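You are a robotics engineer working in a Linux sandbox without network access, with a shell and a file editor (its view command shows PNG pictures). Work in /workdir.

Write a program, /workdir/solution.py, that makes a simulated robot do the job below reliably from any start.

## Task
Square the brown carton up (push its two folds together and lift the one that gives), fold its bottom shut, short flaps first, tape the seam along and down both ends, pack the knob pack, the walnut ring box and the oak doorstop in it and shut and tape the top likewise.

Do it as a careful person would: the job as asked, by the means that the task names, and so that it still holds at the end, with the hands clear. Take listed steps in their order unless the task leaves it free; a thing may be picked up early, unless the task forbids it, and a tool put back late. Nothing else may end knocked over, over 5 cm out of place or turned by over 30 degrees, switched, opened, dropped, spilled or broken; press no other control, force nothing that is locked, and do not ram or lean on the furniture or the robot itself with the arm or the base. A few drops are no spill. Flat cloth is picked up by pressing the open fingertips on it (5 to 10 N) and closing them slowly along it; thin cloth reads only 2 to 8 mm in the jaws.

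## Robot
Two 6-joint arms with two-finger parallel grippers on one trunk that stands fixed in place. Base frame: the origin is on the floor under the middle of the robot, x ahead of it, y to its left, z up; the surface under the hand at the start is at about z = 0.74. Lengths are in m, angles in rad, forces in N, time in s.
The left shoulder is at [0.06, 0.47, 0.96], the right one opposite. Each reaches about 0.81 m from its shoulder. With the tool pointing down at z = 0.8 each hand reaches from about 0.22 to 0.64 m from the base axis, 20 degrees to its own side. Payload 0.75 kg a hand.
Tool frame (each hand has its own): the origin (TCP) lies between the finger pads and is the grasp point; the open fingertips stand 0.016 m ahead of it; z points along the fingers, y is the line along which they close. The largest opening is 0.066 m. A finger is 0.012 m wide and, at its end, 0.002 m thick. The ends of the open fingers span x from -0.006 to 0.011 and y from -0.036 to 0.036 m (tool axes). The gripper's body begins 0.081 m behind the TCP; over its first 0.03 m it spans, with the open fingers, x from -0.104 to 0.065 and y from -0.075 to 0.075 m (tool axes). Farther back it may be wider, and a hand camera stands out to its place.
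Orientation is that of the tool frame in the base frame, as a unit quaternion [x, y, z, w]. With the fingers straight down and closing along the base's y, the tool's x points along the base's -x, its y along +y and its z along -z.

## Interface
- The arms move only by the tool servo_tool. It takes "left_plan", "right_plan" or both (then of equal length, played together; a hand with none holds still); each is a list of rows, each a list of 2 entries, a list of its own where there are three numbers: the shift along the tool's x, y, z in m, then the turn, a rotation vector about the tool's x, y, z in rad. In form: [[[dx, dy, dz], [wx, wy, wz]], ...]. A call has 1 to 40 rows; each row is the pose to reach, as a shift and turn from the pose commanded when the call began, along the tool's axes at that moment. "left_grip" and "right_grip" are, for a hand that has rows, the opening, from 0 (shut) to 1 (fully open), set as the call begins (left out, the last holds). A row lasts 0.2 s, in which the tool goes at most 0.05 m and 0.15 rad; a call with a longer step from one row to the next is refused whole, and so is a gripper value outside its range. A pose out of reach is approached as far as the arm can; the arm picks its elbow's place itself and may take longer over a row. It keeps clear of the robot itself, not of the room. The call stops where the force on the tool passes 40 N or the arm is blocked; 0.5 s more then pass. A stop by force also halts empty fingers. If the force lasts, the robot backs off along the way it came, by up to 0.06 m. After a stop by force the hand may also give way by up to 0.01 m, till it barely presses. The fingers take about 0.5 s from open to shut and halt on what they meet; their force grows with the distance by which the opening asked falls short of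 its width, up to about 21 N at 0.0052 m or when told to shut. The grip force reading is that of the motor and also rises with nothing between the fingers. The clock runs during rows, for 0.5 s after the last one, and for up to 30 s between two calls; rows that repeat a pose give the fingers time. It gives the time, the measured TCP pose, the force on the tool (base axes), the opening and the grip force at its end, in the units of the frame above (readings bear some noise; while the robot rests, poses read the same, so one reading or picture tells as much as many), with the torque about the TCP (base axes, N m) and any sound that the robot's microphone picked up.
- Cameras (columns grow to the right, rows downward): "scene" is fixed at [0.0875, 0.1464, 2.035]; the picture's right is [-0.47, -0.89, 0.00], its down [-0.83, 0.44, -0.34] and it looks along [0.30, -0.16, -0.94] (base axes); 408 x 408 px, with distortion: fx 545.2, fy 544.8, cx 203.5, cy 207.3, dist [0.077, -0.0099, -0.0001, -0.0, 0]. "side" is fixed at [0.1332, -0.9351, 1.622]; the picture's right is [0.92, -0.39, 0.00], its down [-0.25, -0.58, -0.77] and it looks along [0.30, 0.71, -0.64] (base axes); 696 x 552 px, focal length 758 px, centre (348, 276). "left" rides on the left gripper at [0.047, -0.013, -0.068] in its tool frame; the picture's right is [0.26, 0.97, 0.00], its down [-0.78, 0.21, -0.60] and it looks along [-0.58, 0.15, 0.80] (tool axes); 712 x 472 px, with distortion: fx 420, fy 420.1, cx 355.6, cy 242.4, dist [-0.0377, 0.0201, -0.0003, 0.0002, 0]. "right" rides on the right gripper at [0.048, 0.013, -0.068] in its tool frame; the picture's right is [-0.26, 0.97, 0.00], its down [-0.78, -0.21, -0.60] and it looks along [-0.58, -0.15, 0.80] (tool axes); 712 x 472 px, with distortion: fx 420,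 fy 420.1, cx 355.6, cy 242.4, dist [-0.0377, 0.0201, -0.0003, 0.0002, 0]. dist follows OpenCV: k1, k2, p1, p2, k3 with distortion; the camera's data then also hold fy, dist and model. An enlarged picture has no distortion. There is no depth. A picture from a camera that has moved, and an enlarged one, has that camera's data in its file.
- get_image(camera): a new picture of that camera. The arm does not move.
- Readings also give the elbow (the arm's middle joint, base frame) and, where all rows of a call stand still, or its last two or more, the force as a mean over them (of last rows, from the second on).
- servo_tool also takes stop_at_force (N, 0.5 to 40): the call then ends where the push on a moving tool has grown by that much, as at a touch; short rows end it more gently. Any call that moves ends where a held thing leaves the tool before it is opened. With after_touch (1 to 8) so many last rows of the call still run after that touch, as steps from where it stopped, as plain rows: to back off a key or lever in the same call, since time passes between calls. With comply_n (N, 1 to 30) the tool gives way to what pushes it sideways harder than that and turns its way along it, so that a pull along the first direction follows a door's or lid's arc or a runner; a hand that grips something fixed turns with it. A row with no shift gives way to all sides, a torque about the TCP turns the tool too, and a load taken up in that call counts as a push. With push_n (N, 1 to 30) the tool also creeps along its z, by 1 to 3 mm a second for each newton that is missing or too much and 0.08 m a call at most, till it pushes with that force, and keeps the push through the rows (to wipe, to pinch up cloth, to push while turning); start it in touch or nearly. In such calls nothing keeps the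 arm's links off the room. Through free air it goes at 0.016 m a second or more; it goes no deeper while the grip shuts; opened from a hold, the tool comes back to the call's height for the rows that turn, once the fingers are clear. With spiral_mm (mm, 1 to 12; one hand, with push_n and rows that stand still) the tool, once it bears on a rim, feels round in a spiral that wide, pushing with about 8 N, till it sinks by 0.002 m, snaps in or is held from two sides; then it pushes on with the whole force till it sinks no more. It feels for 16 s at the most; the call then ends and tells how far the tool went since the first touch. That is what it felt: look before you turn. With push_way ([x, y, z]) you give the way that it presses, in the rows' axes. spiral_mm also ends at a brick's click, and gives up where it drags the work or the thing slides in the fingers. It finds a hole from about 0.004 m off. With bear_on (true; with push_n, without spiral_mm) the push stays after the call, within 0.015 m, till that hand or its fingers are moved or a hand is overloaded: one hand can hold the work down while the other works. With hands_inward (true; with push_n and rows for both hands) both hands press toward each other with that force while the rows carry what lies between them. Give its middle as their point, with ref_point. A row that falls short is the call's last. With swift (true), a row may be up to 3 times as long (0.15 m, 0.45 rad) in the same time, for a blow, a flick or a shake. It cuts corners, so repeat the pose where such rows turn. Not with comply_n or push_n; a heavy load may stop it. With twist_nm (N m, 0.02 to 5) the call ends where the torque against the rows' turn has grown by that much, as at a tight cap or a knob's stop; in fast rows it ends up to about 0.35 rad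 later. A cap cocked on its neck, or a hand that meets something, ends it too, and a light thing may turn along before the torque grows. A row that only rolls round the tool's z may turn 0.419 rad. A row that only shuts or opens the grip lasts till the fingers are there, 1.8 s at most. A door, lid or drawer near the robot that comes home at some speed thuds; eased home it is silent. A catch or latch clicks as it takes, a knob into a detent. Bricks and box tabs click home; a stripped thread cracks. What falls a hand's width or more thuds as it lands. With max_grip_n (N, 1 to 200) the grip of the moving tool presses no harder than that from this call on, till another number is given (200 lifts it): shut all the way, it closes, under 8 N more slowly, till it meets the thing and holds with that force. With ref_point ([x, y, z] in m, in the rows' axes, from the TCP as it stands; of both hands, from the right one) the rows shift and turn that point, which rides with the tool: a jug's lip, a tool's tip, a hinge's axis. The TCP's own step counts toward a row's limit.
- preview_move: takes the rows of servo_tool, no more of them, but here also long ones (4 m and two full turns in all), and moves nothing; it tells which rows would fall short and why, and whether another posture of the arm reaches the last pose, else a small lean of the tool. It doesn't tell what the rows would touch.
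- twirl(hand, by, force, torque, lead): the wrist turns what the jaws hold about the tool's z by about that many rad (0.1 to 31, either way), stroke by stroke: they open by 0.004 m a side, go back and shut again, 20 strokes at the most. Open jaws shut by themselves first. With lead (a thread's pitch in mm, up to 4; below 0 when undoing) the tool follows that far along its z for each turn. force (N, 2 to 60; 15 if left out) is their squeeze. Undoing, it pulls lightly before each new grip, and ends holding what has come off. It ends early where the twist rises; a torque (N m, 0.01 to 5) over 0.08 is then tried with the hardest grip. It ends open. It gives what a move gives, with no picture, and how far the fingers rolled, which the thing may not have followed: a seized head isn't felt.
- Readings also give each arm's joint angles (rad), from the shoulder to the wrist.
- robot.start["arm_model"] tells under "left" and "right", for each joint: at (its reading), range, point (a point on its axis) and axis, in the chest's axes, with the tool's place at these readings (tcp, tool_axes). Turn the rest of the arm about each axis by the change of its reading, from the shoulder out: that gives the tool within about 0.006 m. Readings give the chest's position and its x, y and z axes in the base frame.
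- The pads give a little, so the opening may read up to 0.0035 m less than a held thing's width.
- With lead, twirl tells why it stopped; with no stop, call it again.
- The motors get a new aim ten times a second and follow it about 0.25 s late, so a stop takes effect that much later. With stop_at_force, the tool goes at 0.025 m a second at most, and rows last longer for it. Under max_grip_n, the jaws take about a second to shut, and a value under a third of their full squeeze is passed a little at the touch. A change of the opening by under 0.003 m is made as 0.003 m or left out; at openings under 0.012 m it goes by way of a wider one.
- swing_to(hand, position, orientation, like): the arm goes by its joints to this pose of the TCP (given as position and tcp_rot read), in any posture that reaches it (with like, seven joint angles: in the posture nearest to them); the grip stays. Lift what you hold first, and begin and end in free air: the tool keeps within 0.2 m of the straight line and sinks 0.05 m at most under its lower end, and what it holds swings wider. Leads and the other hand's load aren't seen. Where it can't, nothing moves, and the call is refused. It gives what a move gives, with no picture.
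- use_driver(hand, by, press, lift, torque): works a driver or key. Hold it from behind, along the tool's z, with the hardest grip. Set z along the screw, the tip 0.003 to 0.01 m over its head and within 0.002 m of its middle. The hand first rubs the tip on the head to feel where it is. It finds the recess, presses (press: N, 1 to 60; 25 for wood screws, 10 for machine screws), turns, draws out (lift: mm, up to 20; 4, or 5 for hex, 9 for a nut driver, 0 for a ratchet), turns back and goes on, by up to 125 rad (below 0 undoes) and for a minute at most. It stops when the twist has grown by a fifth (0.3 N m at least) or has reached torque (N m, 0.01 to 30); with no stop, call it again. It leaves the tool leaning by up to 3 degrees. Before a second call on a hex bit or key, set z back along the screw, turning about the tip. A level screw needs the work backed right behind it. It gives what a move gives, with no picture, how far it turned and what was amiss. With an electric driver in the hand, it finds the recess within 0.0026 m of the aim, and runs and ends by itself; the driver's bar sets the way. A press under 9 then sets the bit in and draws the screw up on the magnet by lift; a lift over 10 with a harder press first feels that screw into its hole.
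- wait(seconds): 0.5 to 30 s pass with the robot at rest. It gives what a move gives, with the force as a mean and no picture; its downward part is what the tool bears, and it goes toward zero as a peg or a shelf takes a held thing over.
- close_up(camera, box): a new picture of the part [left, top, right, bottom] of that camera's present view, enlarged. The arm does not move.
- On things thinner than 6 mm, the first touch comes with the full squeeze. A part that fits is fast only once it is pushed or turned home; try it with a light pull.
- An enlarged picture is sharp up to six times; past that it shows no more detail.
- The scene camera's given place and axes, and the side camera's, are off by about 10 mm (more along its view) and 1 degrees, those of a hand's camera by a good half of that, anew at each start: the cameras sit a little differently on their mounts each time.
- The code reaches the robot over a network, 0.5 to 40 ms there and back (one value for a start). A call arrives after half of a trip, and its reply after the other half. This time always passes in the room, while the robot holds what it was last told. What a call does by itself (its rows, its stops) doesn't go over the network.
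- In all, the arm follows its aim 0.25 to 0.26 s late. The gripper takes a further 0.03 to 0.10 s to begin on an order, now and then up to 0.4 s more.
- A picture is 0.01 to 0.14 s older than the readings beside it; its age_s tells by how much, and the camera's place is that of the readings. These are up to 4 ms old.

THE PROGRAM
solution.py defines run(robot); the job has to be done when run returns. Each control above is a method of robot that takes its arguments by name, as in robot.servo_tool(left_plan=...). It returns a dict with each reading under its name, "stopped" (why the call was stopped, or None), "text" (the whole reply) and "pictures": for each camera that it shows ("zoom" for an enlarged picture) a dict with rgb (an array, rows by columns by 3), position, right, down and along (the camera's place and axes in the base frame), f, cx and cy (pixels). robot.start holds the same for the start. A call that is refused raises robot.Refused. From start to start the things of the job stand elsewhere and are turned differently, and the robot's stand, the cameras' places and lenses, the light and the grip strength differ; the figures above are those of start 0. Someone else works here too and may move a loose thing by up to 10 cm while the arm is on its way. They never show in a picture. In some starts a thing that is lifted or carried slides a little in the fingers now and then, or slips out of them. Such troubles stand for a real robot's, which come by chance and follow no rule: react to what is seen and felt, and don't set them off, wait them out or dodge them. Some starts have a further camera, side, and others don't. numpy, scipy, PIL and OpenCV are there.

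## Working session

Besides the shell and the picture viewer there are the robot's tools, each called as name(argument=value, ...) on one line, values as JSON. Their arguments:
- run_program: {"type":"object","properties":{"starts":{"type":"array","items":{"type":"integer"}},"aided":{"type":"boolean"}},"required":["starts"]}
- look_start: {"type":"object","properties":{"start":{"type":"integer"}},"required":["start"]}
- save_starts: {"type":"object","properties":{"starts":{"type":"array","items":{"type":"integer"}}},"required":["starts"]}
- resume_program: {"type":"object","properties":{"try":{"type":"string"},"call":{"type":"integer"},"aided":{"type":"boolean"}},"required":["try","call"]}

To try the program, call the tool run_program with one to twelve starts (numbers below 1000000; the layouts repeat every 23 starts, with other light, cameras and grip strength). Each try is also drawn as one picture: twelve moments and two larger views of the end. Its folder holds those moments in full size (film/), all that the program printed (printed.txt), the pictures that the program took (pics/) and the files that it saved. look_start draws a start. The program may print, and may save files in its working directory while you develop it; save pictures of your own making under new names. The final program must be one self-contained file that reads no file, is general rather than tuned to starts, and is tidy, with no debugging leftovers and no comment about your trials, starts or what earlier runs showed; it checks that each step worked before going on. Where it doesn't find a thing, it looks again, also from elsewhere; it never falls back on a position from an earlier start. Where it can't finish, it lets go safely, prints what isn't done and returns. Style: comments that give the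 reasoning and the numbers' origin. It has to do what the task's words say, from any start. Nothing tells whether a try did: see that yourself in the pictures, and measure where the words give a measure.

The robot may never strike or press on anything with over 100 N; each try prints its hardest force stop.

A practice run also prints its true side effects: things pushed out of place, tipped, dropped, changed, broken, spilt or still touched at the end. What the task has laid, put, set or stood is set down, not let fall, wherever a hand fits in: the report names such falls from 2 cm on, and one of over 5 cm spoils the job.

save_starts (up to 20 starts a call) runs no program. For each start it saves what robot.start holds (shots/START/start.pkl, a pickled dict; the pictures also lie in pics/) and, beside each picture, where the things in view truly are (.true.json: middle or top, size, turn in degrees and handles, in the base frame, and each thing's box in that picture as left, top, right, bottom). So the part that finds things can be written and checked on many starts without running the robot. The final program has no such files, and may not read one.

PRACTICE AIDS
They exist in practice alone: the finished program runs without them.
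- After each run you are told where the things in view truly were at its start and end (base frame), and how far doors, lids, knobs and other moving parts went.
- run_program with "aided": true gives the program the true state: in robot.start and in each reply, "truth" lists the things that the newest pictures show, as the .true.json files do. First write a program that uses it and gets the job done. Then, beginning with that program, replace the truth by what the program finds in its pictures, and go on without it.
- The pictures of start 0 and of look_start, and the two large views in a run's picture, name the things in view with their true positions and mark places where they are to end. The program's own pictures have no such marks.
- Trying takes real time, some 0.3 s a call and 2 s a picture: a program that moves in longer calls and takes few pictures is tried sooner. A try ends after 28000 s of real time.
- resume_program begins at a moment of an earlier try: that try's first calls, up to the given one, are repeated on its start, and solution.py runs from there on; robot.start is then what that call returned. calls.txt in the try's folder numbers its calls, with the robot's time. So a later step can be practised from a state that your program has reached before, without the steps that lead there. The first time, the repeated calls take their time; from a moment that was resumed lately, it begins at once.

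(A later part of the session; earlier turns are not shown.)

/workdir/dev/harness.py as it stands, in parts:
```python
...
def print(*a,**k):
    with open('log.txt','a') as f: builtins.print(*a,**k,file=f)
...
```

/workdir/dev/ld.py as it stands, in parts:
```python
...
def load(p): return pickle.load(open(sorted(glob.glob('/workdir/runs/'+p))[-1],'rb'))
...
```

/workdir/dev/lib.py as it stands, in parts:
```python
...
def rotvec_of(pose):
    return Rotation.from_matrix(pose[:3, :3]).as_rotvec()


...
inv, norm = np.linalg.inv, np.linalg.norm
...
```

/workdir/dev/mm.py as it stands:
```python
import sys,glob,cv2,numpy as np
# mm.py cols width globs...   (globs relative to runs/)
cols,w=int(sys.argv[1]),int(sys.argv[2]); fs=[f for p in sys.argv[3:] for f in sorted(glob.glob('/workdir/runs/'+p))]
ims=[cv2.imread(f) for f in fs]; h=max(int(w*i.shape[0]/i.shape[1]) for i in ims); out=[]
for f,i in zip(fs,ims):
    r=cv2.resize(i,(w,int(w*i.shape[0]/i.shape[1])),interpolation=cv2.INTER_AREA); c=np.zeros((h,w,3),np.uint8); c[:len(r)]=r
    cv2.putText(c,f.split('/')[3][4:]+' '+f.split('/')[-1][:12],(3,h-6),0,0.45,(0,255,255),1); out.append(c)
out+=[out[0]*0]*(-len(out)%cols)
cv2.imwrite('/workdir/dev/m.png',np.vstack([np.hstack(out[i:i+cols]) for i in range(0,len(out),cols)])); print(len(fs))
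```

View /workdir/dev/m.png

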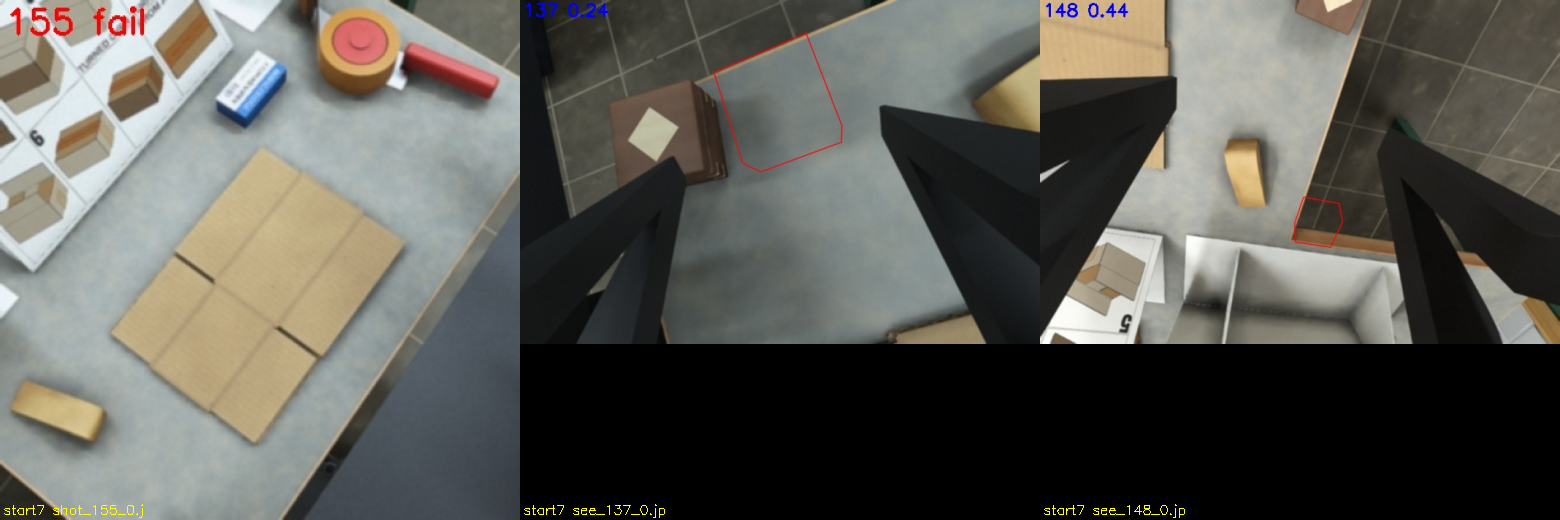

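```bash
cd /workdir; grep -E "^(1[0-4][0-9]) " runs/093_start16/log.txt | cut -c1-130 | sed -n '8,30p'; grep -E "^(20[0-9]|21[0-9]|22[0-7]) " runs/093_start16/trace.txt | cut -c1-170; grep -E "^(2[0-2][0-9]) " runs/093_start16/log.txt | cut -c1-130
```

```text
130 see walnut [323 -59] [30] 0.97 1.00 | ([0.325, -0.052], 31.0)
132 see walnut [331 -66] [30] 0.57 0.65 | ([0.325, -0.052], 31.0)
134 see walnut [323 -59] [30] 0.94 1.00 | ([0.325, -0.052], 31.0)
136 see walnut [326 -67] [29] 0.61 0.66 | ([0.325, -0.052], 31.0)
138 see walnut [323 -59] [30] 0.99 1.00 | ([0.325, -0.052], 31.0)
140 see walnut [326 -68] [29] 0.53 0.67 | ([0.325, -0.052], 31.0)
142 see walnut [323 -59] [30] 0.94 1.00 | ([0.325, -0.052], 31.0)
142 FAIL set_aside>pick>close_in : the walnut ring box is not where the hands go for it
144 see knob p [ 554 -459] [122] 0.97 1.00 | ([0.564, -0.45], 123.0)
145 see oak do [380  48] [29] 1.00 1.00 | ([0.381, 0.057], 30.0)
146 see walnut [323 -59] [30] 0.99 1.00 | ([0.325, -0.052], 31.0)
147 see oak do [380  48] [29] 1.00 1.00 | ([0.381, 0.057], 30.0)
149 see oak do [376  47] [27] 0.90 0.47 | ([0.381, 0.057], 30.0)
200 servo press<drag l [344 -84 742] c[5 2 7] F[1 -5 5] w0 r [347 -239 747] c[-4 9 -1] F[-3 -8 11] w0 [carton [392 -130 742] -88 t0]
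201 servo drag<square_up l [344 -84 743] c[4 1 6] F[0 -2 5] w0 r [348 -238 747] c[-4 8 -1] F[-3 -8 12] w0
202 servo drag<square_up l [343 -80 744] c[-3 2 6] F[5 -8 2] w0 r [345 -236 747] c[-3 -3 -1] F[3 2 5] w0
203 servo rise<drag l [340 -76 807] c[4 -10 31] F[0 0 -3] w0 r [338 -239 814] c[7 4 12] F[0 0 -3] w0
204 servo swing<park l [319 696 1103] c[-2 2 7] F[4 0 2] w0 r [380 -669 1176] c[-3 0 14] F[-1 -1 -1] w0
205 close zoom<close_view
206 close zoom<close_view
207 close zoom<close_view
208 close zoom<close_view
209 close zoom<close_view
210 servo swing<approach l [383 -5 810] c[2 -6 13] F[-4 6 1] w0 r [383 -386 821] c[4 0 4] F[-3 0 2] w0
211 close zoom<close_view
212 servo settle<square l [386 -13 760] c[1 -8 9] F[-3 4 3] w0 r [386 -381 760] c[6 0 4] F[-3 0 2] w0
213 servo settle<square l [385 -15 757] c[2 -9 10] F[-5 6 0] w0 r [388 -381 760] c[6 0 3] F[-3 1 1] w0
214 close zoom<close_view
215 servo settle<square l [384 -28 752] c[2 -9 12] F[-5 7 2] w0 r [390 -371 757] c[4 2 4] F[-2 0 2] w0
216 servo settle<square r [390 -369 757] c[2 3 4] F[1 0 1] w0
217 servo settle<square r [388 -368 756] c[2 3 5] F[3 -1 0] w0
218 servo settle<square l [386 -29 746] c[1 -8 10] F[-3 4 1] w0 r [388 -368 750] c[2 3 2] F[0 0 1] w0
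219 servo press<square l [384 -28 737] c[0 -6 7] F[-1 2 1] w0 r [387 -368 745] c[1 2 1] F[0 0 1] w0
220 servo press<square l [383 -26 732] c[1 -7 8] F[-3 5 4] w0 r [386 -368 742] c[2 2 2] F[0 1 2] w0
221 servo press<square r [385 -368 742] c[2 2 1] F[0 -1 2] w0
222 servo press<square r [385 -368 740] c[3 2 2] F[-1 1 2] w0
223 servo press<square r [385 -368 739] c[3 2 1] F[-1 0 2] w0
224 servo fold<square l [360 -57 744] c[5 -7 11] F[-4 6 2] w0 r [380 -342 740] c[3 0 3] F[-1 0 2] w0 [carton [388 -107 742] -89 t0]
225 servo fold<square l [341 -72 748] c[7 -9 15] F[-2 4 0] w0 r [376 -330 741] c[3 3 6] F[0 0 0] w0 [carton [389 -95 742] -90 t0]
226 servo fold<square l [342 -76 751] c[2 -9 14] F[-1 2 2] w0 r [376 -321 773] c[3 2 9] F[2 0 -3] w0
227 servo fold<square l [353 -68 746] c[6 -3 12] F[-3 3 1] w0 r [375 -303 826] c[6 4 11] F[0 1 -3] w0
205 see carton [ 386 -199] [-90] 0.96 1.00 | ([0.388, -0.126], -89.0)
207 see knob p [ 554 -459] [122] 0.99 1.00 | ([0.564, -0.45], 123.0)
208 see oak do [ 554 -328] [89] 0.98 1.00 | ([0.562, -0.318], 90.0)
209 see walnut [562  92] [30] 0.99 1.00 | ([0.563, 0.104], 31.0)
211 see carton [ 386 -198] [-90] 0.98 0.93 | ([0.388, -0.126], -89.0)
214 see carton [ 386 -198] [-90] 0.97 0.93 | ([0.388, -0.126], -89.0)
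224 0 : 388 -107 742 -89 0 W 2.0  | l 25 21 -2 w0 | r 7 -19 5 w0
225 0 : 389 -95 742 -90 0 W 2.0  | l 44 37 -5 w0 | r 12 -31 4 w0
226 15 : 389 -95 742 -90 0 W 2.0  | l 42 40 -9 w0 | r 12 -35 5 w0
227 45 : 389 -95 742 -90 0 W 2.0  | l 32 32 -4 w0 | r 13 -21 9 w0
227 FAIL square_up>square : the fold did not give
```

```bash
cd /workdir; grep -h felt runs/093_start*/log.txt | cut -c1-30 | tr '\n' ';'; echo; head -14 runs/093_start16/log.txt | cut -c1-120; grep -E "^(6[0-9]|7[0-9]|8[0-5]) " runs/093_start16/trace.txt | cut -c1-120; cd dev; cat > c1.py <<'EOF'
from ld import *
for s in sys.argv[1:]:
    g=load(f'093_start{s}/at_[789]?.pkl')
    print(s,'cam',np.round(g.unknowns[:6],1),'L',np.round(g.unknowns[6:15],1),'R',np.round(g.unknowns[15:],1),len(g.sightings),[np.round(np.degrees(norm(rotvec_of(m))),1) for m in g.mounts.values()])
EOF
python3 c1.py 16 4 7 8 9 10 11 12 14 15 17 19
```

```text
67 felt 0.7434 : 455 -186 742 ;77 felt 0.7439 : 455 -186 742 ;76 felt 0.7371 : 413 -73 742 -;88 felt 0.7356 : 413 -73 742 -;83 felt 0.7405 : 415 -146 742 ;92 felt 0.7415 : 415 -146 742 ;72 felt 0.7432 : 424 -128 742 ;82 felt 0.7436 : 424 -128 742 ;71 felt 0.7365 : 475 -118 742 ;83 felt 0.7386 : 475 -118 742 ;76 felt 0.7475 : 390 -190 742 ;83 felt 0.7465 : 390 -190 742 ;81 felt 0.7434 : 412 -168 742 ;89 felt 0.7435 : 412 -168 742 ;81 felt 0.7399 : 467 -131 742 ;90 felt 0.7406 : 467 -131 742 ;81 felt 0.7404 : 466 -102 742 ;90 felt 0.7402 : 466 -102 742 ;69 felt 0.7361 : 390 -140 742 ;81 felt 0.7354 : 390 -140 742 ;71 felt 0.7416 : 353 -218 742 ;81 felt 0.7425 : 353 -218 742 ;77 felt 0.7419 : W 2.0  | l 2 ;86 felt 0.7421 : W 2.0  | l 1 ;
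== cal 49
51 see carton [ 387 -263] [-91] 0.94 1.00 | ([0.39, -0.19], -90.0)
53 see tape g [ 425 -539] [-36] 0.42 0.70 | 
55 see tape g [ 622 -423] [-26] 0.24 0.90 | 
57 see tape g [342  45] [149] 0.17 1.00 | 
62 see tape g [ 423 -572] [9] 0.90 0.92 | ([0.434, -0.561], 10.0)
64 see knob p [431 -20] [-12] 1.00 1.00 | ([0.43, -0.012], -11.0)
66 see oak do [309  59] [30] 0.99 1.00 | ([0.307, 0.065], 31.0)
68 see walnut [325 -59] [30] 0.99 1.00 | ([0.325, -0.052], 31.0)
76 felt 0.7475 : 390 -190 742 -90 0 W 2.0  | l -1 2 -7 w0 | r 0 1 3 w66
83 felt 0.7465 : 390 -190 742 -90 0 W 2.0  | l 3 3 4 w0 | r 2 0 -7 w0
== survey 85
86 see carton [ 385 -262] [-91] 0.94 1.00 | ([0.39, -0.19], -90.0)
88 see carton [ 385 -262] [-91] 0.95 1.00 | ([0.39, -0.19], -90.0)
60 servo swing<approach r [276 -452 996] c[4 2 4] F[-2 -1 -2] w66
61 get_i hand_view<find
62 servo swing<park r [211 -598 1022] c[-1 2 2] F[2 -2 2] w66
63 close zoom<find
64 close zoom<close_view
65 close zoom<find
66 close zoom<close_view
67 close zoom<find
68 close zoom<close_view
69 get_i overview<survey
70 servo swing<bend_over l [328 700 1351] c[-2 -2 8] F[-1 -1 0] w66
71 swing bend_over<swing
72 servo swing<approach l [344 19 831] c[4 -7 9] F[-4 7 0] w0
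73 servo feel_table<survey l [346 16 759] c[2 -4 6] F[0 -1 2] w0 [doorstop [377 56 757] 30 t0]
74 servo feel_table<survey l [347 14 747] c[3 -5 6] F[-5 8 6] w0
75 servo rise<feel_table l [348 12 747] c[3 -4 2] F[-5 7 8] w0
76 servo rise<feel_table l [349 11 747] c[2 -2 -2] F[-5 7 13] w0
77 servo rise<feel_table l [346 15 824] c[4 -6 21] F[-1 0 -2] w0
78 servo swing<park l [227 613 1032] c[2 2 3] F[3 1 2] w0
79 servo swing<approach r [344 9 830] c[4 3 10] F[-2 -4 0] w0
80 servo feel_table<survey r [345 11 758] c[3 1 7] F[0 1 2] w0
81 servo feel_table<survey r [345 10 746] c[6 3 7] F[-2 -3 3] w0
82 servo rise<feel_table r [346 11 746] c[5 1 3] F[0 0 6] w0
83 servo rise<feel_table r [346 12 746] c[5 1 -1] F[-5 -8 10] w0
84 servo rise<feel_table r [345 6 819] c[6 7 27] F[0 -1 -2] w0
85 servo swing<park r [219 -597 1024] c[-4 -3 1] F[4 -1 2] w0
16 cam [ 0.2 -0.5 -0.   1.   0.1 -0.8] L [-0.2  0.9 -0.6  1.5 -1.   2.6 -0.1  0.3 -0.8] R [ 0.  -0.2  0.4 -1.3  0.7  0.8 -0.  -0.  -1.6] 18 [np.float64(0.1), np.float64(0.4)]
4 cam [ 0.9  0.1 -1.2  0.5  0.1 -0.1] L [ 0.3  0.4  0.7  0.3 -0.9 -0.2 -0.8 -0.   0.5] R [-0.3  0.2  0.2 -0.4  0.7  1.8  0.2 -0.   0.1] 19 [np.float64(0.2), np.float64(0.3)]
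7 cam [-0.9  0.9  2.  -0.6 -0.1  0.8] L [ 2.  -0.5  1.6 -1.7 -0.8  0.2 -0.7 -0.5 -0.2] R [ 0.   0.2 -0.1  0.3  0.6  1.   1.3 -0.1  0.5] 17 [np.float64(0.6), np.float64(0.2)]
8 cam [-0.1 -0.1 -0.6  0.2 -0.6  0.6] L [-1.  -0.7  0.   0.6  0.3 -0.4  0.1  0.3 -0.3] R [-1.3 -0.6  0.9  0.9 -0.2 -1.3  0.  -0.2  0. ] 19 [np.float64(0.4), np.float64(0.5)]
9 cam [ 0.5  0.8 -0.6 -0.5 -0.5 -0. ] L [-1.9 -1.8  1.6  0.9  0.3  1.9  0.8  0.2 -0.4] R [-0.7  0.3 -2.   0.8 -0.5 -0.4 -1.1 -0.7  0.1] 17 [np.float64(0.2), np.float64(0.3)]
10 cam [ 1.1 -0.1 -2.  -0.4  0.5  0. ] L [-0.   0.  -0.7  0.4 -0.7  0.1 -0.3 -0.  -0.1] R [ 0.  -0.3  0.6 -0.5 -0.4 -0.1 -0.3  0.1  0. ] 17 [np.float64(0.2), np.float64(0.3)]
11 cam [-0.4  0.6  1.3  0.3 -0.  -2.4] L [-1.6  0.3  0.1  1.7 -0.7 -0.5  0.7  0.1  0. ] R [ 0.3  0.8 -0.7 -0.7 -0.4 -0.7 -0.5 -0.4  0.3] 19 [np.float64(0.5), np.float64(0.2)]
12 cam [-0.7 -0.2  0.5  0.1 -0.5 -0.3] L [-0.9 -0.3 -0.5  0.7 -0.   0.7  0.2  0.1 -0. ] R [-0.6 -0.4  0.1  0.2  0.   0.6  0.2 -0.  -0.6] 19 [np.float64(0.3), np.float64(0.1)]
14 cam [-0.8 -0.1 -0.5 -0.5 -0.1  1.2] L [-0.2 -1.   0.4 -0.3 -0.7 -1.4 -0.6  0.2 -0.5] R [-1.9 -1.1  0.1  1.4  0.3  0.3  1.  -0.2 -0.4] 18 [np.float64(0.2), np.float64(0.2)]
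15 cam [-0.5  0.4  1.8  0.5  0.3  0. ] L [ 2.7 -0.   0.4 -2.1 -0.8  0.5 -0.9 -0.5 -0.4] R [ 1.1  0.6 -0.7 -0.3  0.4 -0.8  1.2  0.3  0.3] 17 [np.float64(0.1), np.float64(0.3)]
17 cam [-0.4  0.5 -0.8 -0.3 -0.3  0.5] L [ 1.2 -1.  -0.3 -1.2 -1.1  0.7 -1.7  0.  -0.6] R [-1.4 -1.1 -0.2  1.5  0.7  0.5  1.9 -0.3 -0.2] 18 [np.float64(0.2), np.float64(0.1)]
19 cam [ 0.6  0.  -1.   0.1  0.7  0.1] L [ 0.7  0.1  0.8 -0.6  0.5 -0.3  0.3 -0.2  0.3] R [ 1.2 -0.2  0.8 -0.6 -0.4 -0.7 -0.6  0.2  0.3] 19 [np.float64(0.1), np.float64(0.5)]
```

```bash
cd /workdir; grep -E "^(59[0-9]|60[0-9]|61[0-9]) " runs/093_start12/log.txt | cut -c1-150; echo; grep -E "^(2[5-9][0-9]|3[0-6][0-9]) " runs/093_start14/log.txt | grep -v "see knob\|see oak\|see waln" | cut -c1-150
```

```text
593 85 : 304 -28 791 89 90 W 87.9 bb89 fb90 lb90 rb90 lt80 rt79 | l -2 2 -2 w0 | r 2 -3 1 w0
594 110 : 305 -29 791 89 90 W 87.9 bb89 fb90 lb90 rb90 lt105 rt104 | l -1 1 -1 w0 | r 0 2 -1 w0
597 135 : 305 -29 792 89 91 W 87.9 bb89 fb90 lb90 rb90 lt135 rt131 | l -1 0 1 w0 | r -3 1 0 w0
598 155 : 305 -29 792 89 91 W 87.9 bb89 fb90 lb90 rb90 lt144 rt142 | l -1 6 -2 w0 | r -3 -6 -4 w0
602 see carton [375 -26] [-91  -2  72  75   3  -1] 0.95 1.00 | ([0.304, -0.028], 89.0)
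602 creased : 304 -28 790 89 90 W None  | l 0 0 4 w0 | r 1 1 3 w0
603 see carton [375 -26] [-91  -2  73  75   3  -1] 0.94 1.00 | ([0.304, -0.028], 89.0)
605 see carton [384 -18] [-83  -1  73  75   3   3] 0.96 0.08 | ([0.304, -0.028], 89.0)
607 see carton [375 -26] [-91  -2  62  68   3  -1] 0.94 1.00 | ([0.304, -0.028], 89.0)
609 see carton [390 -12] [-79  -2  62  68   3   1] 0.89 0.08 | ([0.304, -0.028], 89.0)
611 see carton [375 -26] [-91  -2  55  65   3  -1] 0.95 1.00 | ([0.304, -0.028], 89.0)
613 see carton [382 -18] [-85  -2  55  65   3   4] 0.90 0.09 | ([0.304, -0.028], 89.0)
615 see carton [375 -26] [-91  -2  51  62   3  -1] 0.95 1.00 | ([0.304, -0.028], 89.0)
617 see carton [393  -7] [-76  -3  51  62   3   0] 0.93 0.08 | ([0.304, -0.028], 89.0)
619 see carton [375 -26] [-91  -2  48  60   3  -2] 0.94 1.00 | ([0.304, -0.028], 89.0)
619 FAIL shut>fold_long_flaps>close_in>plan>turn_by_flap>close_in : the carton is not where the hands go for it

260 hold seat [  3   0   0   1 -14   1] 0.81 ['0.066', '0.022']
265 roll [135   5 -62] : 318 -93 854 -36 90 W 87.6 bb86 fb90 lb90 rb90 | l 6 6 0 w66 | r 9 -3 12 w22
270 roll [125 -30 -62] : 318 -93 854 -36 90 W 87.6 bb86 fb90 lb90 rb90 | l 6 6 0 w66 | r -5 -3 7 w22
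271 roll [ 88 -12 -62] : 318 -93 854 -36 90 W 87.5 bb86 fb90 lb90 rb90 | l 6 7 0 w66 | r -20 15 18 w22
276 roll [112  24 -50] : 318 -93 854 -36 90 W 87.5 bb86 fb90 lb90 rb90 | l 6 7 0 w66 | r -6 -3 13 w22
277 see carton [363 -39] [-36   3  72  91  64  64] 0.86 0.69 | ([0.318, -0.093], -36.0)
279 roll [ 85  26 -35] : 318 -93 854 -36 90 W 87.5 bb86 fb90 lb90 rb90 | l 6 7 0 w66 | r -8 -3 4 w22
280 roll [ 50  -5 -15] : 318 -93 854 -36 90 W 87.5 bb90 fb90 lb90 rb90 | l 7 6 0 w65 | r -13 3 -16 w22
288 roll [-20  -5   0] : 319 -93 854 -36 90 W 87.5 bb90 fb90 lb90 rb90 | l 10 8 0 w66 | r -15 7 -22 w23
289 roll [-88  -5  25] : 319 -93 854 -36 90 W 87.5 bb90 fb90 lb90 rb90 | l 10 8 0 w66 | r 28 -18 -8 w22
294 roll [-100   24   45] : 319 -93 854 -36 90 W 87.5 bb90 fb90 lb90 rb90 | l 10 8 0 w66 | r -3 -8 3 w22
297 roll [-122   10   58] : 319 -93 854 -36 90 W 87.5 bb90 fb90 lb90 rb90 | l 10 8 0 w66 | r -3 -5 3 w22
298 roll [-122  -18   64] : 319 -93 854 -36 90 W 87.5 bb90 fb90 lb90 rb90 | l 10 8 0 w66 | r -2 -6 2 w22
299 roll [-75 -45  64] : 319 -93 854 -36 90 W 87.6 bb90 fb90 lb90 rb90 | l 10 8 0 w66 | r 21 -14 9 w23
300 roll [-160  -20   45] : 319 -93 854 -36 90 W 87.6 bb90 fb90 lb90 rb90 | l 10 8 0 w66 | r 4 -9 22 w23
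302 roll [-60 110   0] : 319 -93 854 -36 90 W 87.5 bb90 fb90 lb90 rb90 | l 10 8 0 w66 | r -6 -19 13 w22
310 gun back : 319 -93 854 -36 90 W 87.5 fb90 rb90 | l 1 -1 4 w66 | r 7 -2 15 w50
312 see tape g [ 496 -436] [16] 0.86 1.00 | ([0.491, -0.437], 15.0)
313 see carton [364 -37] [-36   2  80  84  58  65] 0.86 1.00 | ([0.319, -0.093], -36.0)
319 tape 1.00 [ 5. 40.]
319 FAIL shut>check_tape : the tape does not run all along the seam and down both ends
321 see carton [364 -37] [-36   2  79  85  58  65] 0.89 1.00 | ([0.319, -0.093], -36.0)
323 see carton [364 -37] [-36   2  77  85  59  66] 0.93 1.00 | ([0.319, -0.093], -36.0)
331 45 : 319 -93 854 -36 90 W 87.5 bb90 fb90 lb90 rb90 | l 1 1 0 w66 | r 1 0 4 w0
335 62 : 319 -93 854 -36 90 W 87.5 bb90 fb90 lb90 rb90 | l 1 0 3 w66 | r 1 2 0 w0
337 78 : 319 -93 854 -36 90 W 87.5 bb90 fb90 lb90 rb90 | l 0 -1 3 w66 | r 2 2 -1 w0
339 see carton [364 -38] [-36   3  88  90  79  87] 0.84 0.41 | ([0.319, -0.093], -36.0)
339 shut : 319 -93 854 -36 90 W 87.5 bb90 fb90 lb90 rb90 | l -2 -2 -3 w66 | r 1 3 1 w0
347 held : 318 -94 854 -36 90 W 87.5 bb90 fb90 lb90 rb90 | l -1 3 0 w66 | r -1 -3 5 w0
348 see carton [363 -39] [-35   3  84  91  63  69] 0.91 0.71 | ([0.318, -0.094], -36.0)
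350 see tape g [ 493 -435] [15] 0.95 0.53 | ([0.491, -0.437], 15.0)
366 hold seat [  2   1   1   1 -15   1] 0.80 ['0.066', '0.022']
366 FAIL shut>lay_tape>roll>settle>follow : the right arm does not reach [ 0.605 -0.196  1.048]
```

```bash
cd /workdir/runs; for d in 091_* 092_* 093_*; do echo -n "$d: "; grep -E "hold seat.*'0.02[0-9]'\]|tape [01]" $d/log.txt | sed -E "s/^[0-9]+ hold seat //; s/\['.*//; s/^[0-9]+ //" | tr -s ' ' | tr '\n' ' '; echo; done; grep -h "roll \[-75" 093_*/log.txt | sed 's/.*| r//' | tr '\n' ';'
```

```text
091_start1: [ 0 0 4 0 0 -1] 0.73  tape 1.00 [60. 60.] [-5 0 5 0 -5 0] 0.79  tape 1.00 [70. 70.] 
091_start18: [2 1 2 0 1 0] 0.76  tape 1.00 [60. 60.] [ 3 0 3 0 -3 0] 0.71  tape 1.00 [70. 65.] 
091_start2: [ 2 0 1 0 0 -1] 0.77  tape 1.00 [60. 60.] [4 0 1 0 0 0] 0.73  [ 1 -1 0 0 -1 -1] 0.76  [ 1 -1 1 0 -5 0] 0.75  
091_start3: [ 4 0 2 0 0 -1] 0.71  tape 1.00 [60. 35.] [ 4 0 2 0 -9 -1] 0.81  tape 1.00 [70. 70.] 
091_start5: [ 3 0 5 -1 -2 -1] 0.65  [ 3 0 6 0 -2 -1] 0.65  tape 1.00 [30. 40.] [ 2 0 3 0 -4 0] 0.71  tape 1.00 [70. 60.] 
091_start6: 
092_start10: [ 2 0 2 0 2 -1] 0.79  tape 0.33 [ 5. 60.] 
092_start2: [ 4 -1 1 0 1 -1] 0.82  tape 0.53 [ 5. 60.] [ 1 -1 1 0 -7 0] 0.80  tape 1.00 [60. 60.] [ 2 -1 1 0 1 0] 0.70  tape 1.00 [70. 70.] 
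092_start6: [3 1 3 0 0 0] 0.67  tape 0.60 [ 5. 60.] [-1 1 1 0 1 0] 0.69  tape 0.60 [25. 60.] [ 0 1 2 0 1 -1] 0.66  tape 1.00 [60. 60.] [ 0 1 2 0 -5 0] 0.76  tape 0.33 [35. 70.] [-1 1 1 0 2 0] 0.73  tape 1.00 [70. 70.] 
092_start7: [ 5 0 -2 0 0 0] 0.82  tape 0.33 [ 5. 40.] [ 3 0 0 -1 2 -1] 0.78  tape 0.67 [ 5. 40.] [ 3 0 -1 1 -7 0] 0.76  tape 0.67 [ 5. 40.] 
092_start8: [ 2 0 1 0 3 -1] 0.66  tape 0.20 [ 5. 60.] 
092_start9: 
093_start10: [ 6 0 3 0 -1 0] 0.80  tape 1.00 [60. 60.] [1 0 1 0 0 0] 0.78  tape 1.00 [70. 70.] 
093_start11: [ 6 1 3 0 0 -1] 0.81  tape 1.00 [60. 55.] [ 5 0 0 1 -1 1] 0.78  tape 1.00 [70. 70.] 
093_start12: [ 5 1 6 -1 1 -2] 0.68  tape 1.00 [55. 40.] [ 3 1 7 0 -8 0] 0.68  tape 1.00 [70. 70.] 
093_start14: [ 3 0 0 1 -14 1] 0.81  tape 1.00 [ 5. 40.] [ 2 1 1 1 -15 1] 0.80  [ 2 0 0 1 -14 1] 0.81  
093_start15: [ 2 -1 2 3 -14 3] 0.72  tape 1.00 [60. 55.] [ 4 -2 1 -1 -14 1] 0.69  tape 1.00 [70. 70.] 
093_start16: 
093_start17: [ 4 0 3 1 -3 0] 0.69  tape 1.00 [60. 40.] [ 5 0 3 1 -5 0] 0.67  tape 1.00 [70. 70.] 
093_start19: [ 4 0 2 0 -1 0] 0.84  tape 1.00 [60. 35.] [1 0 4 0 2 0] 0.81  tape 1.00 [70. 70.] 
093_start4: [ 3 0 2 0 0 -1] 0.76  tape 1.00 [55. 40.] [1 0 0 0 1 0] 0.82  tape 1.00 [70. 70.] 
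093_start7: 
093_start8: [ 6 -1 3 1 2 0] 0.70  tape 1.00 [60. 60.] [4 0 3 0 1 0] 0.66  tape 1.00 [70. 70.] 
093_start9: [ 8 1 0 0 2 -1] 0.83  tape 1.00 [60. 55.] [ 7 1 0 0 2 -1] 0.86  tape 1.00 [70. 70.] 
 25 -9 3 w22; 23 -12 -5 w23; 22 -10 -4 w22; 22 -11 -7 w22; 24 -10 -1 w22; 24 -9 -4 w22; 21 -14 9 w23; 20 -15 4 w23; 20 -9 1 w23; -2 -1 2 w22; 18 -7 -3 w23; 24 -10 -1 w22; 19 -12 -8 w22; 24 -10 -4 w22; 25 -10 -6 w22; 22 -10 -4 w22; 22 -12 -5 w22; 23 -10 -3 w22; 19 -11 -10 w23;
```

```bash
cd /workdir/runs; grep -E "^(24[0-9]|25[0-9]|29[4-9]|300) " 093_start14/trace.txt | cut -c1-150; python3 ../dev/mm.py 3 520 '093_start14/tape_0319_*.jpg' '093_start19/tape_0357_*.jpg'
```

```text
240 servo fold_long_flaps<shut r [320 -80 995] c[3 1 20] F[-1 1 -3] w0
241 servo swing<park r [289 -670 1069] c[-1 -2 4] F[2 -1 3] w0
242 close zoom<close_view
243 servo swing<approach r [489 -470 912] c[6 1 8] F[-5 -1 1] w49
244 get_i hand_view<close_in
245 servo swing<approach r [456 -467 849] c[4 2 11] F[4 -1 0] w49
246 servo settle<take_gun r [459 -468 808] c[1 2 2] F[1 0 2] w49
247 servo settle<take_gun r [458 -465 808] c[3 1 5] F[-2 -1 0] w49
248 servo settle<take_gun r [458 -465 809] c[6 1 6] F[-4 0 0] w49
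249 servo settle<take_gun r [461 -465 811] c[6 0 5] F[-4 1 0] w49
250 servo settle<take_gun r [466 -466 764] c[1 1 2] F[1 0 2] w49
251 servo settle<take_gun r [460 -466 759] c[2 0 4] F[2 0 0] w49
252 servo take_gun<shut r [460 -465 758] c[3 0 5] F[-1 0 2] w22
253 servo settle<take_gun r [496 -456 869] c[8 2 17] F[-3 0 -4] w22 [gun [530 -430 850] 16 t36]
254 servo settle<take_gun r [502 -455 882] c[7 2 16] F[-4 -1 -4] w22 [gun [533 -430 859] 16 t41]
255 servo take_gun<shut r [502 -455 883] c[7 2 16] F[-4 -1 -4] w22
256 servo take_gun<shut r [498 -441 1003] c[-4 0 21] F[10 1 -2] w22 [gun [518 -419 965] 17 t64]
257 servo swing<approach r [523 -137 1124] c[-6 1 31] F[8 5 -1] w22 [gun [532 -151 1076] 64 t101]
258 servo bring_gun<shut r [621 -211 997] c[0 3 24] F[-9 -1 -5] w22 [gun [593 -198 956] 129 t96]
259 get_i hand_view<bring_gun
294 servo settle<roll r [203 100 1076] c[3 -8 34] F[0 -2 -6] w22
295 servo settle<roll r [190 104 1075] c[2 -4 22] F[0 -2 -5] w22 [gun [217 66 1056] -38 t87]
296 servo settle<roll r [188 106 1069] c[1 -2 20] F[1 -9 -7] w22
297 servo settle<roll r [188 107 1065] c[0 -2 20] F[1 -5 -4] w22
298 servo settle<roll r [174 118 1025] c[0 -1 21] F[1 -8 -5] w22 [gun [201 79 1010] -38 t86]
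299 servo roll<lay_tape r [162 117 957] c[24 -6 29] F[-7 13 -4] w23 [gun [194 77 948] -36 t88]
300 servo roll<lay_tape r [166 122 1028] c[6 -5 39] F[0 1 -7] w23 [gun [187 85 999] -43 t86]
6
```

View /workdir/dev/m.png

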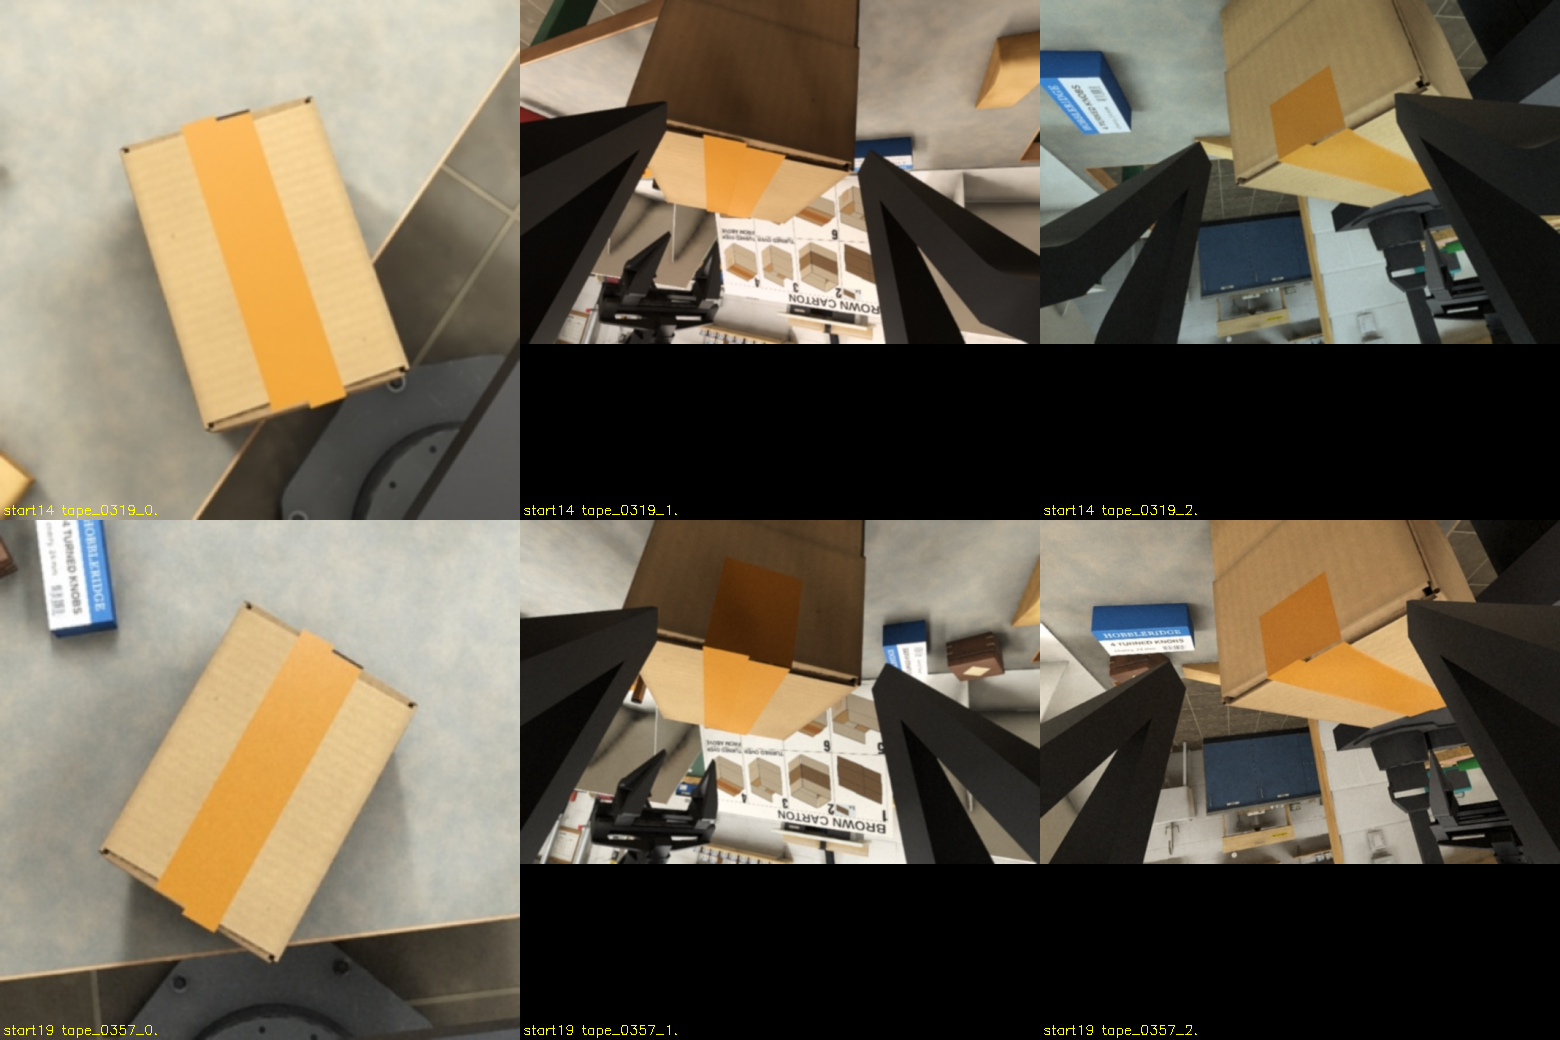

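```bash
cd /workdir/runs; for s in 14 15 19 4 12 17 8; do n=$(grep -m1 "roll \[-75" 093_start$s/log.txt | cut -d' ' -f1); echo "$s: $(grep -E "^($((n-1))|$n) " 093_start$s/trace.txt | cut -d' ' -f4- | tr '\n' '|')"; done; for s in 14 15 19 4 12 17 8 9 10 11; do grep -A1 "servo take_gun" 093_start$s/trace.txt | grep "gun \[" | sed -n 2p | cut -d' ' -f4- | tr '\n' ' '; grep "servo take_gun" 093_start$s/trace.txt | grep "gun \[" | head -1 | cut -d' ' -f4- ; done
```

```text
14: r [174 118 1025] c[0 -1 21] F[1 -8 -5] w22 [gun [201 79 1010] -38 t86]|r [162 117 957] c[24 -6 29] F[-7 13 -4] w23 [gun [194 77 948] -36 t88]|
15: r [170 114 1030] c[2 -1 22] F[1 -9 -6] w22|r [160 115 962] c[23 -6 32] F[-4 8 -4] w23 [gun [193 79 953] -37 t83]|
19: r [145 136 995] c[-1 1 19] F[1 -3 -3] w22|r [156 114 970] c[26 -6 18] F[-5 5 -2] w22 [gun [194 77 961] -35 t89]|
4: r [142 130 995] c[0 2 22] F[2 -9 -4] w22 [gun [177 95 989] -36 t89]|r [155 108 971] c[26 -4 18] F[-4 6 -2] w22 [gun [191 76 963] -33 t90]|
12: r [150 142 998] c[-1 2 20] F[1 -8 -4] w22 [gun [183 103 989] -39 t89]|r [160 119 972] c[27 -4 19] F[-5 6 -2] w22 [gun [193 83 959] -36 t90]|
17: r [150 136 995] c[0 0 20] F[1 -3 -2] w22|r [188 107 966] c[0 2 22] F[0 2 -3] w22 [carton [335 -133 854] -35 t90] [gun [219 63 961] -38 t87]|
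8: r [145 129 992] c[-2 2 22] F[2 -10 -5] w22|r [155 107 972] c[25 -4 15] F[-4 2 -1] w22 [gun [192 66 961] -37 t88]|
r [498 -441 1003] c[-4 0 21] F[10 1 -2] w22 [gun [518 -419 965] 17 t64] r [498 -441 1003] c[-4 0 21] F[10 1 -2] w22 [gun [518 -419 965] 17 t64]
r [473 -433 1010] c[-3 2 19] F[9 1 -2] w22 [gun [488 -412 970] 18 t67] r [473 -433 1010] c[-3 2 19] F[9 1 -2] w22 [gun [488 -412 970] 18 t67]
r [483 -467 1010] c[-4 1 19] F[9 0 -3] w22 [gun [512 -445 972] 10 t62] r [483 -467 1010] c[-4 1 19] F[9 0 -3] w22 [gun [512 -445 972] 10 t62]
r [456 -464 1013] c[-3 1 17] F[9 0 -3] w22 [gun [484 -436 976] 15 t64] r [456 -464 1013] c[-3 1 17] F[9 0 -3] w22 [gun [484 -436 976] 15 t64]
r [424 -506 1013] c[-4 0 14] F[8 0 -3] w22 [gun [447 -483 977] 11 t63] r [424 -506 1013] c[-4 0 14] F[8 0 -3] w22 [gun [447 -483 977] 11 t63]
r [477 -491 1006] c[-4 -1 19] F[9 -1 -3] w22 [gun [500 -477 966] 7 t65] r [477 -491 1006] c[-4 -1 19] F[9 -1 -3] w22 [gun [500 -477 966] 7 t65]
r [427 -508 1010] c[-3 -1 18] F[7 0 -3] w22 [gun [456 -486 972] 12 t62] r [427 -508 1010] c[-3 -1 18] F[7 0 -3] w22 [gun [456 -486 972] 12 t62]
r [469 -544 1005] c[-2 -1 19] F[10 0 -3] w22 [gun [498 -519 967] 13 t59] r [469 -544 1005] c[-2 -1 19] F[10 0 -3] w22 [gun [498 -519 967] 13 t59]
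r [453 -500 1011] c[-4 1 12] F[8 0 -4] w22 [gun [479 -478 975] 4 t64] r [453 -500 1011] c[-4 1 12] F[8 0 -4] w22 [gun [479 -478 975] 4 t64]
r [468 -433 1011] c[-2 2 17] F[10 1 -4] w22 [gun [485 -397 971] 26 t63] r [468 -433 1011] c[-2 2 17] F[10 1 -4] w22 [gun [485 -397 971] 26 t63]
```

```bash
cd /workdir/runs; for d in 09[0-3]_*; do for n in $(grep "STOP.*held thing" $d/log.txt | cut -d' ' -f1); do echo "## $d $n"; grep -E "^($((n-3))|$((n-2))|$((n-1))|$n) " $d/trace.txt | grep servo | cut -d' ' -f1,3- | sed -E 's/ c\[[^]]*\] F\[[^]]*\]//g' | cut -c1-120 | tail -2; done; done; grep -E "^(13[0-9]) " 093_start10/trace.txt | cut -c1-130
```

```text
## 090_start5 731
730 grip<take_gun r [376 -435 760] w22
731 take_gun<seal r [460 -412 922] w0
## 090_start6 105
104 swing<approach r [230 -617 1030] w53 [box [229 -623 1015] 142 t15]
105 swing<approach r [566 -463 848] w0 [box [554 -441 759] -146 t0]
## 091_start3 346
345 take_gun<shut r [420 -440 759] w24
346 settle<take_gun r [435 -440 837] w0 [gun [456 -422 769] 9 t0]
## 091_start5 364
363 take_gun<shut r [376 -437 759] w23
364 settle<take_gun r [388 -437 835] w0
## 092_start10 197
196 grip<pick r [310 34 764] w37
197 pick<set_aside r [321 32 828] w0
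## 092_start10 236
235 grip<pick r [436 52 760] w48
236 pick<set_aside r [419 39 828] w0 [pack [423 47 763] -162 t8]
## 092_start2 440
439 take_gun<shut r [397 -472 760] w22
440 settle<take_gun r [404 -468 823] w0
## 092_start6 99
98 grip<pick r [370 37 766] w53
99 pick<set_aside r [348 2 825] w0 [box [338 33 759] 128 t0]
## 092_start6 164
162 pick<set_aside r [330 47 842] w54 [box [326 48 766] 128 t7]
164 swing<approach r [331 44 838] w0 [box [340 51 759] 144 t0]
## 093_start10 384
383 take_gun<shut r [411 -513 759] w22
384 settle<take_gun r [423 -514 831] w10
## 093_start10 632
630 pick<pack l [586 142 826] w53 [box [573 159 815] -59 t1]
632 swing<approach l [589 140 956] w0 [box [650 142 761] -32 t3]
130 servo swing<approach l [507 223 897] c[5 -4 9] F[-5 4 -1] w58
131 servo swing<approach l [447 131 833] c[4 -7 10] F[-6 4 0] w58
132 get_i hand_view<close_in
133 servo settle<pick l [436 125 797] c[-1 -4 4] F[2 -2 2] w58 [doorstop [382 137 757] 167 t0]
134 servo settle<pick l [433 126 791] c[-1 -4 6] F[2 -1 1] w58
135 servo settle<pick l [432 126 765] c[0 -3 4] F[2 0 2] w58
136 servo grip<pick l [430 127 761] c[2 -5 7] F[-3 2 1] w0
137 servo pick<set_aside l [444 122 824] c[8 -4 25] F[-2 1 -3] w0
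138 close zoom<shot
139 servo swing<park l [239 618 1034] c[-3 2 3] F[2 2 2] w0
```

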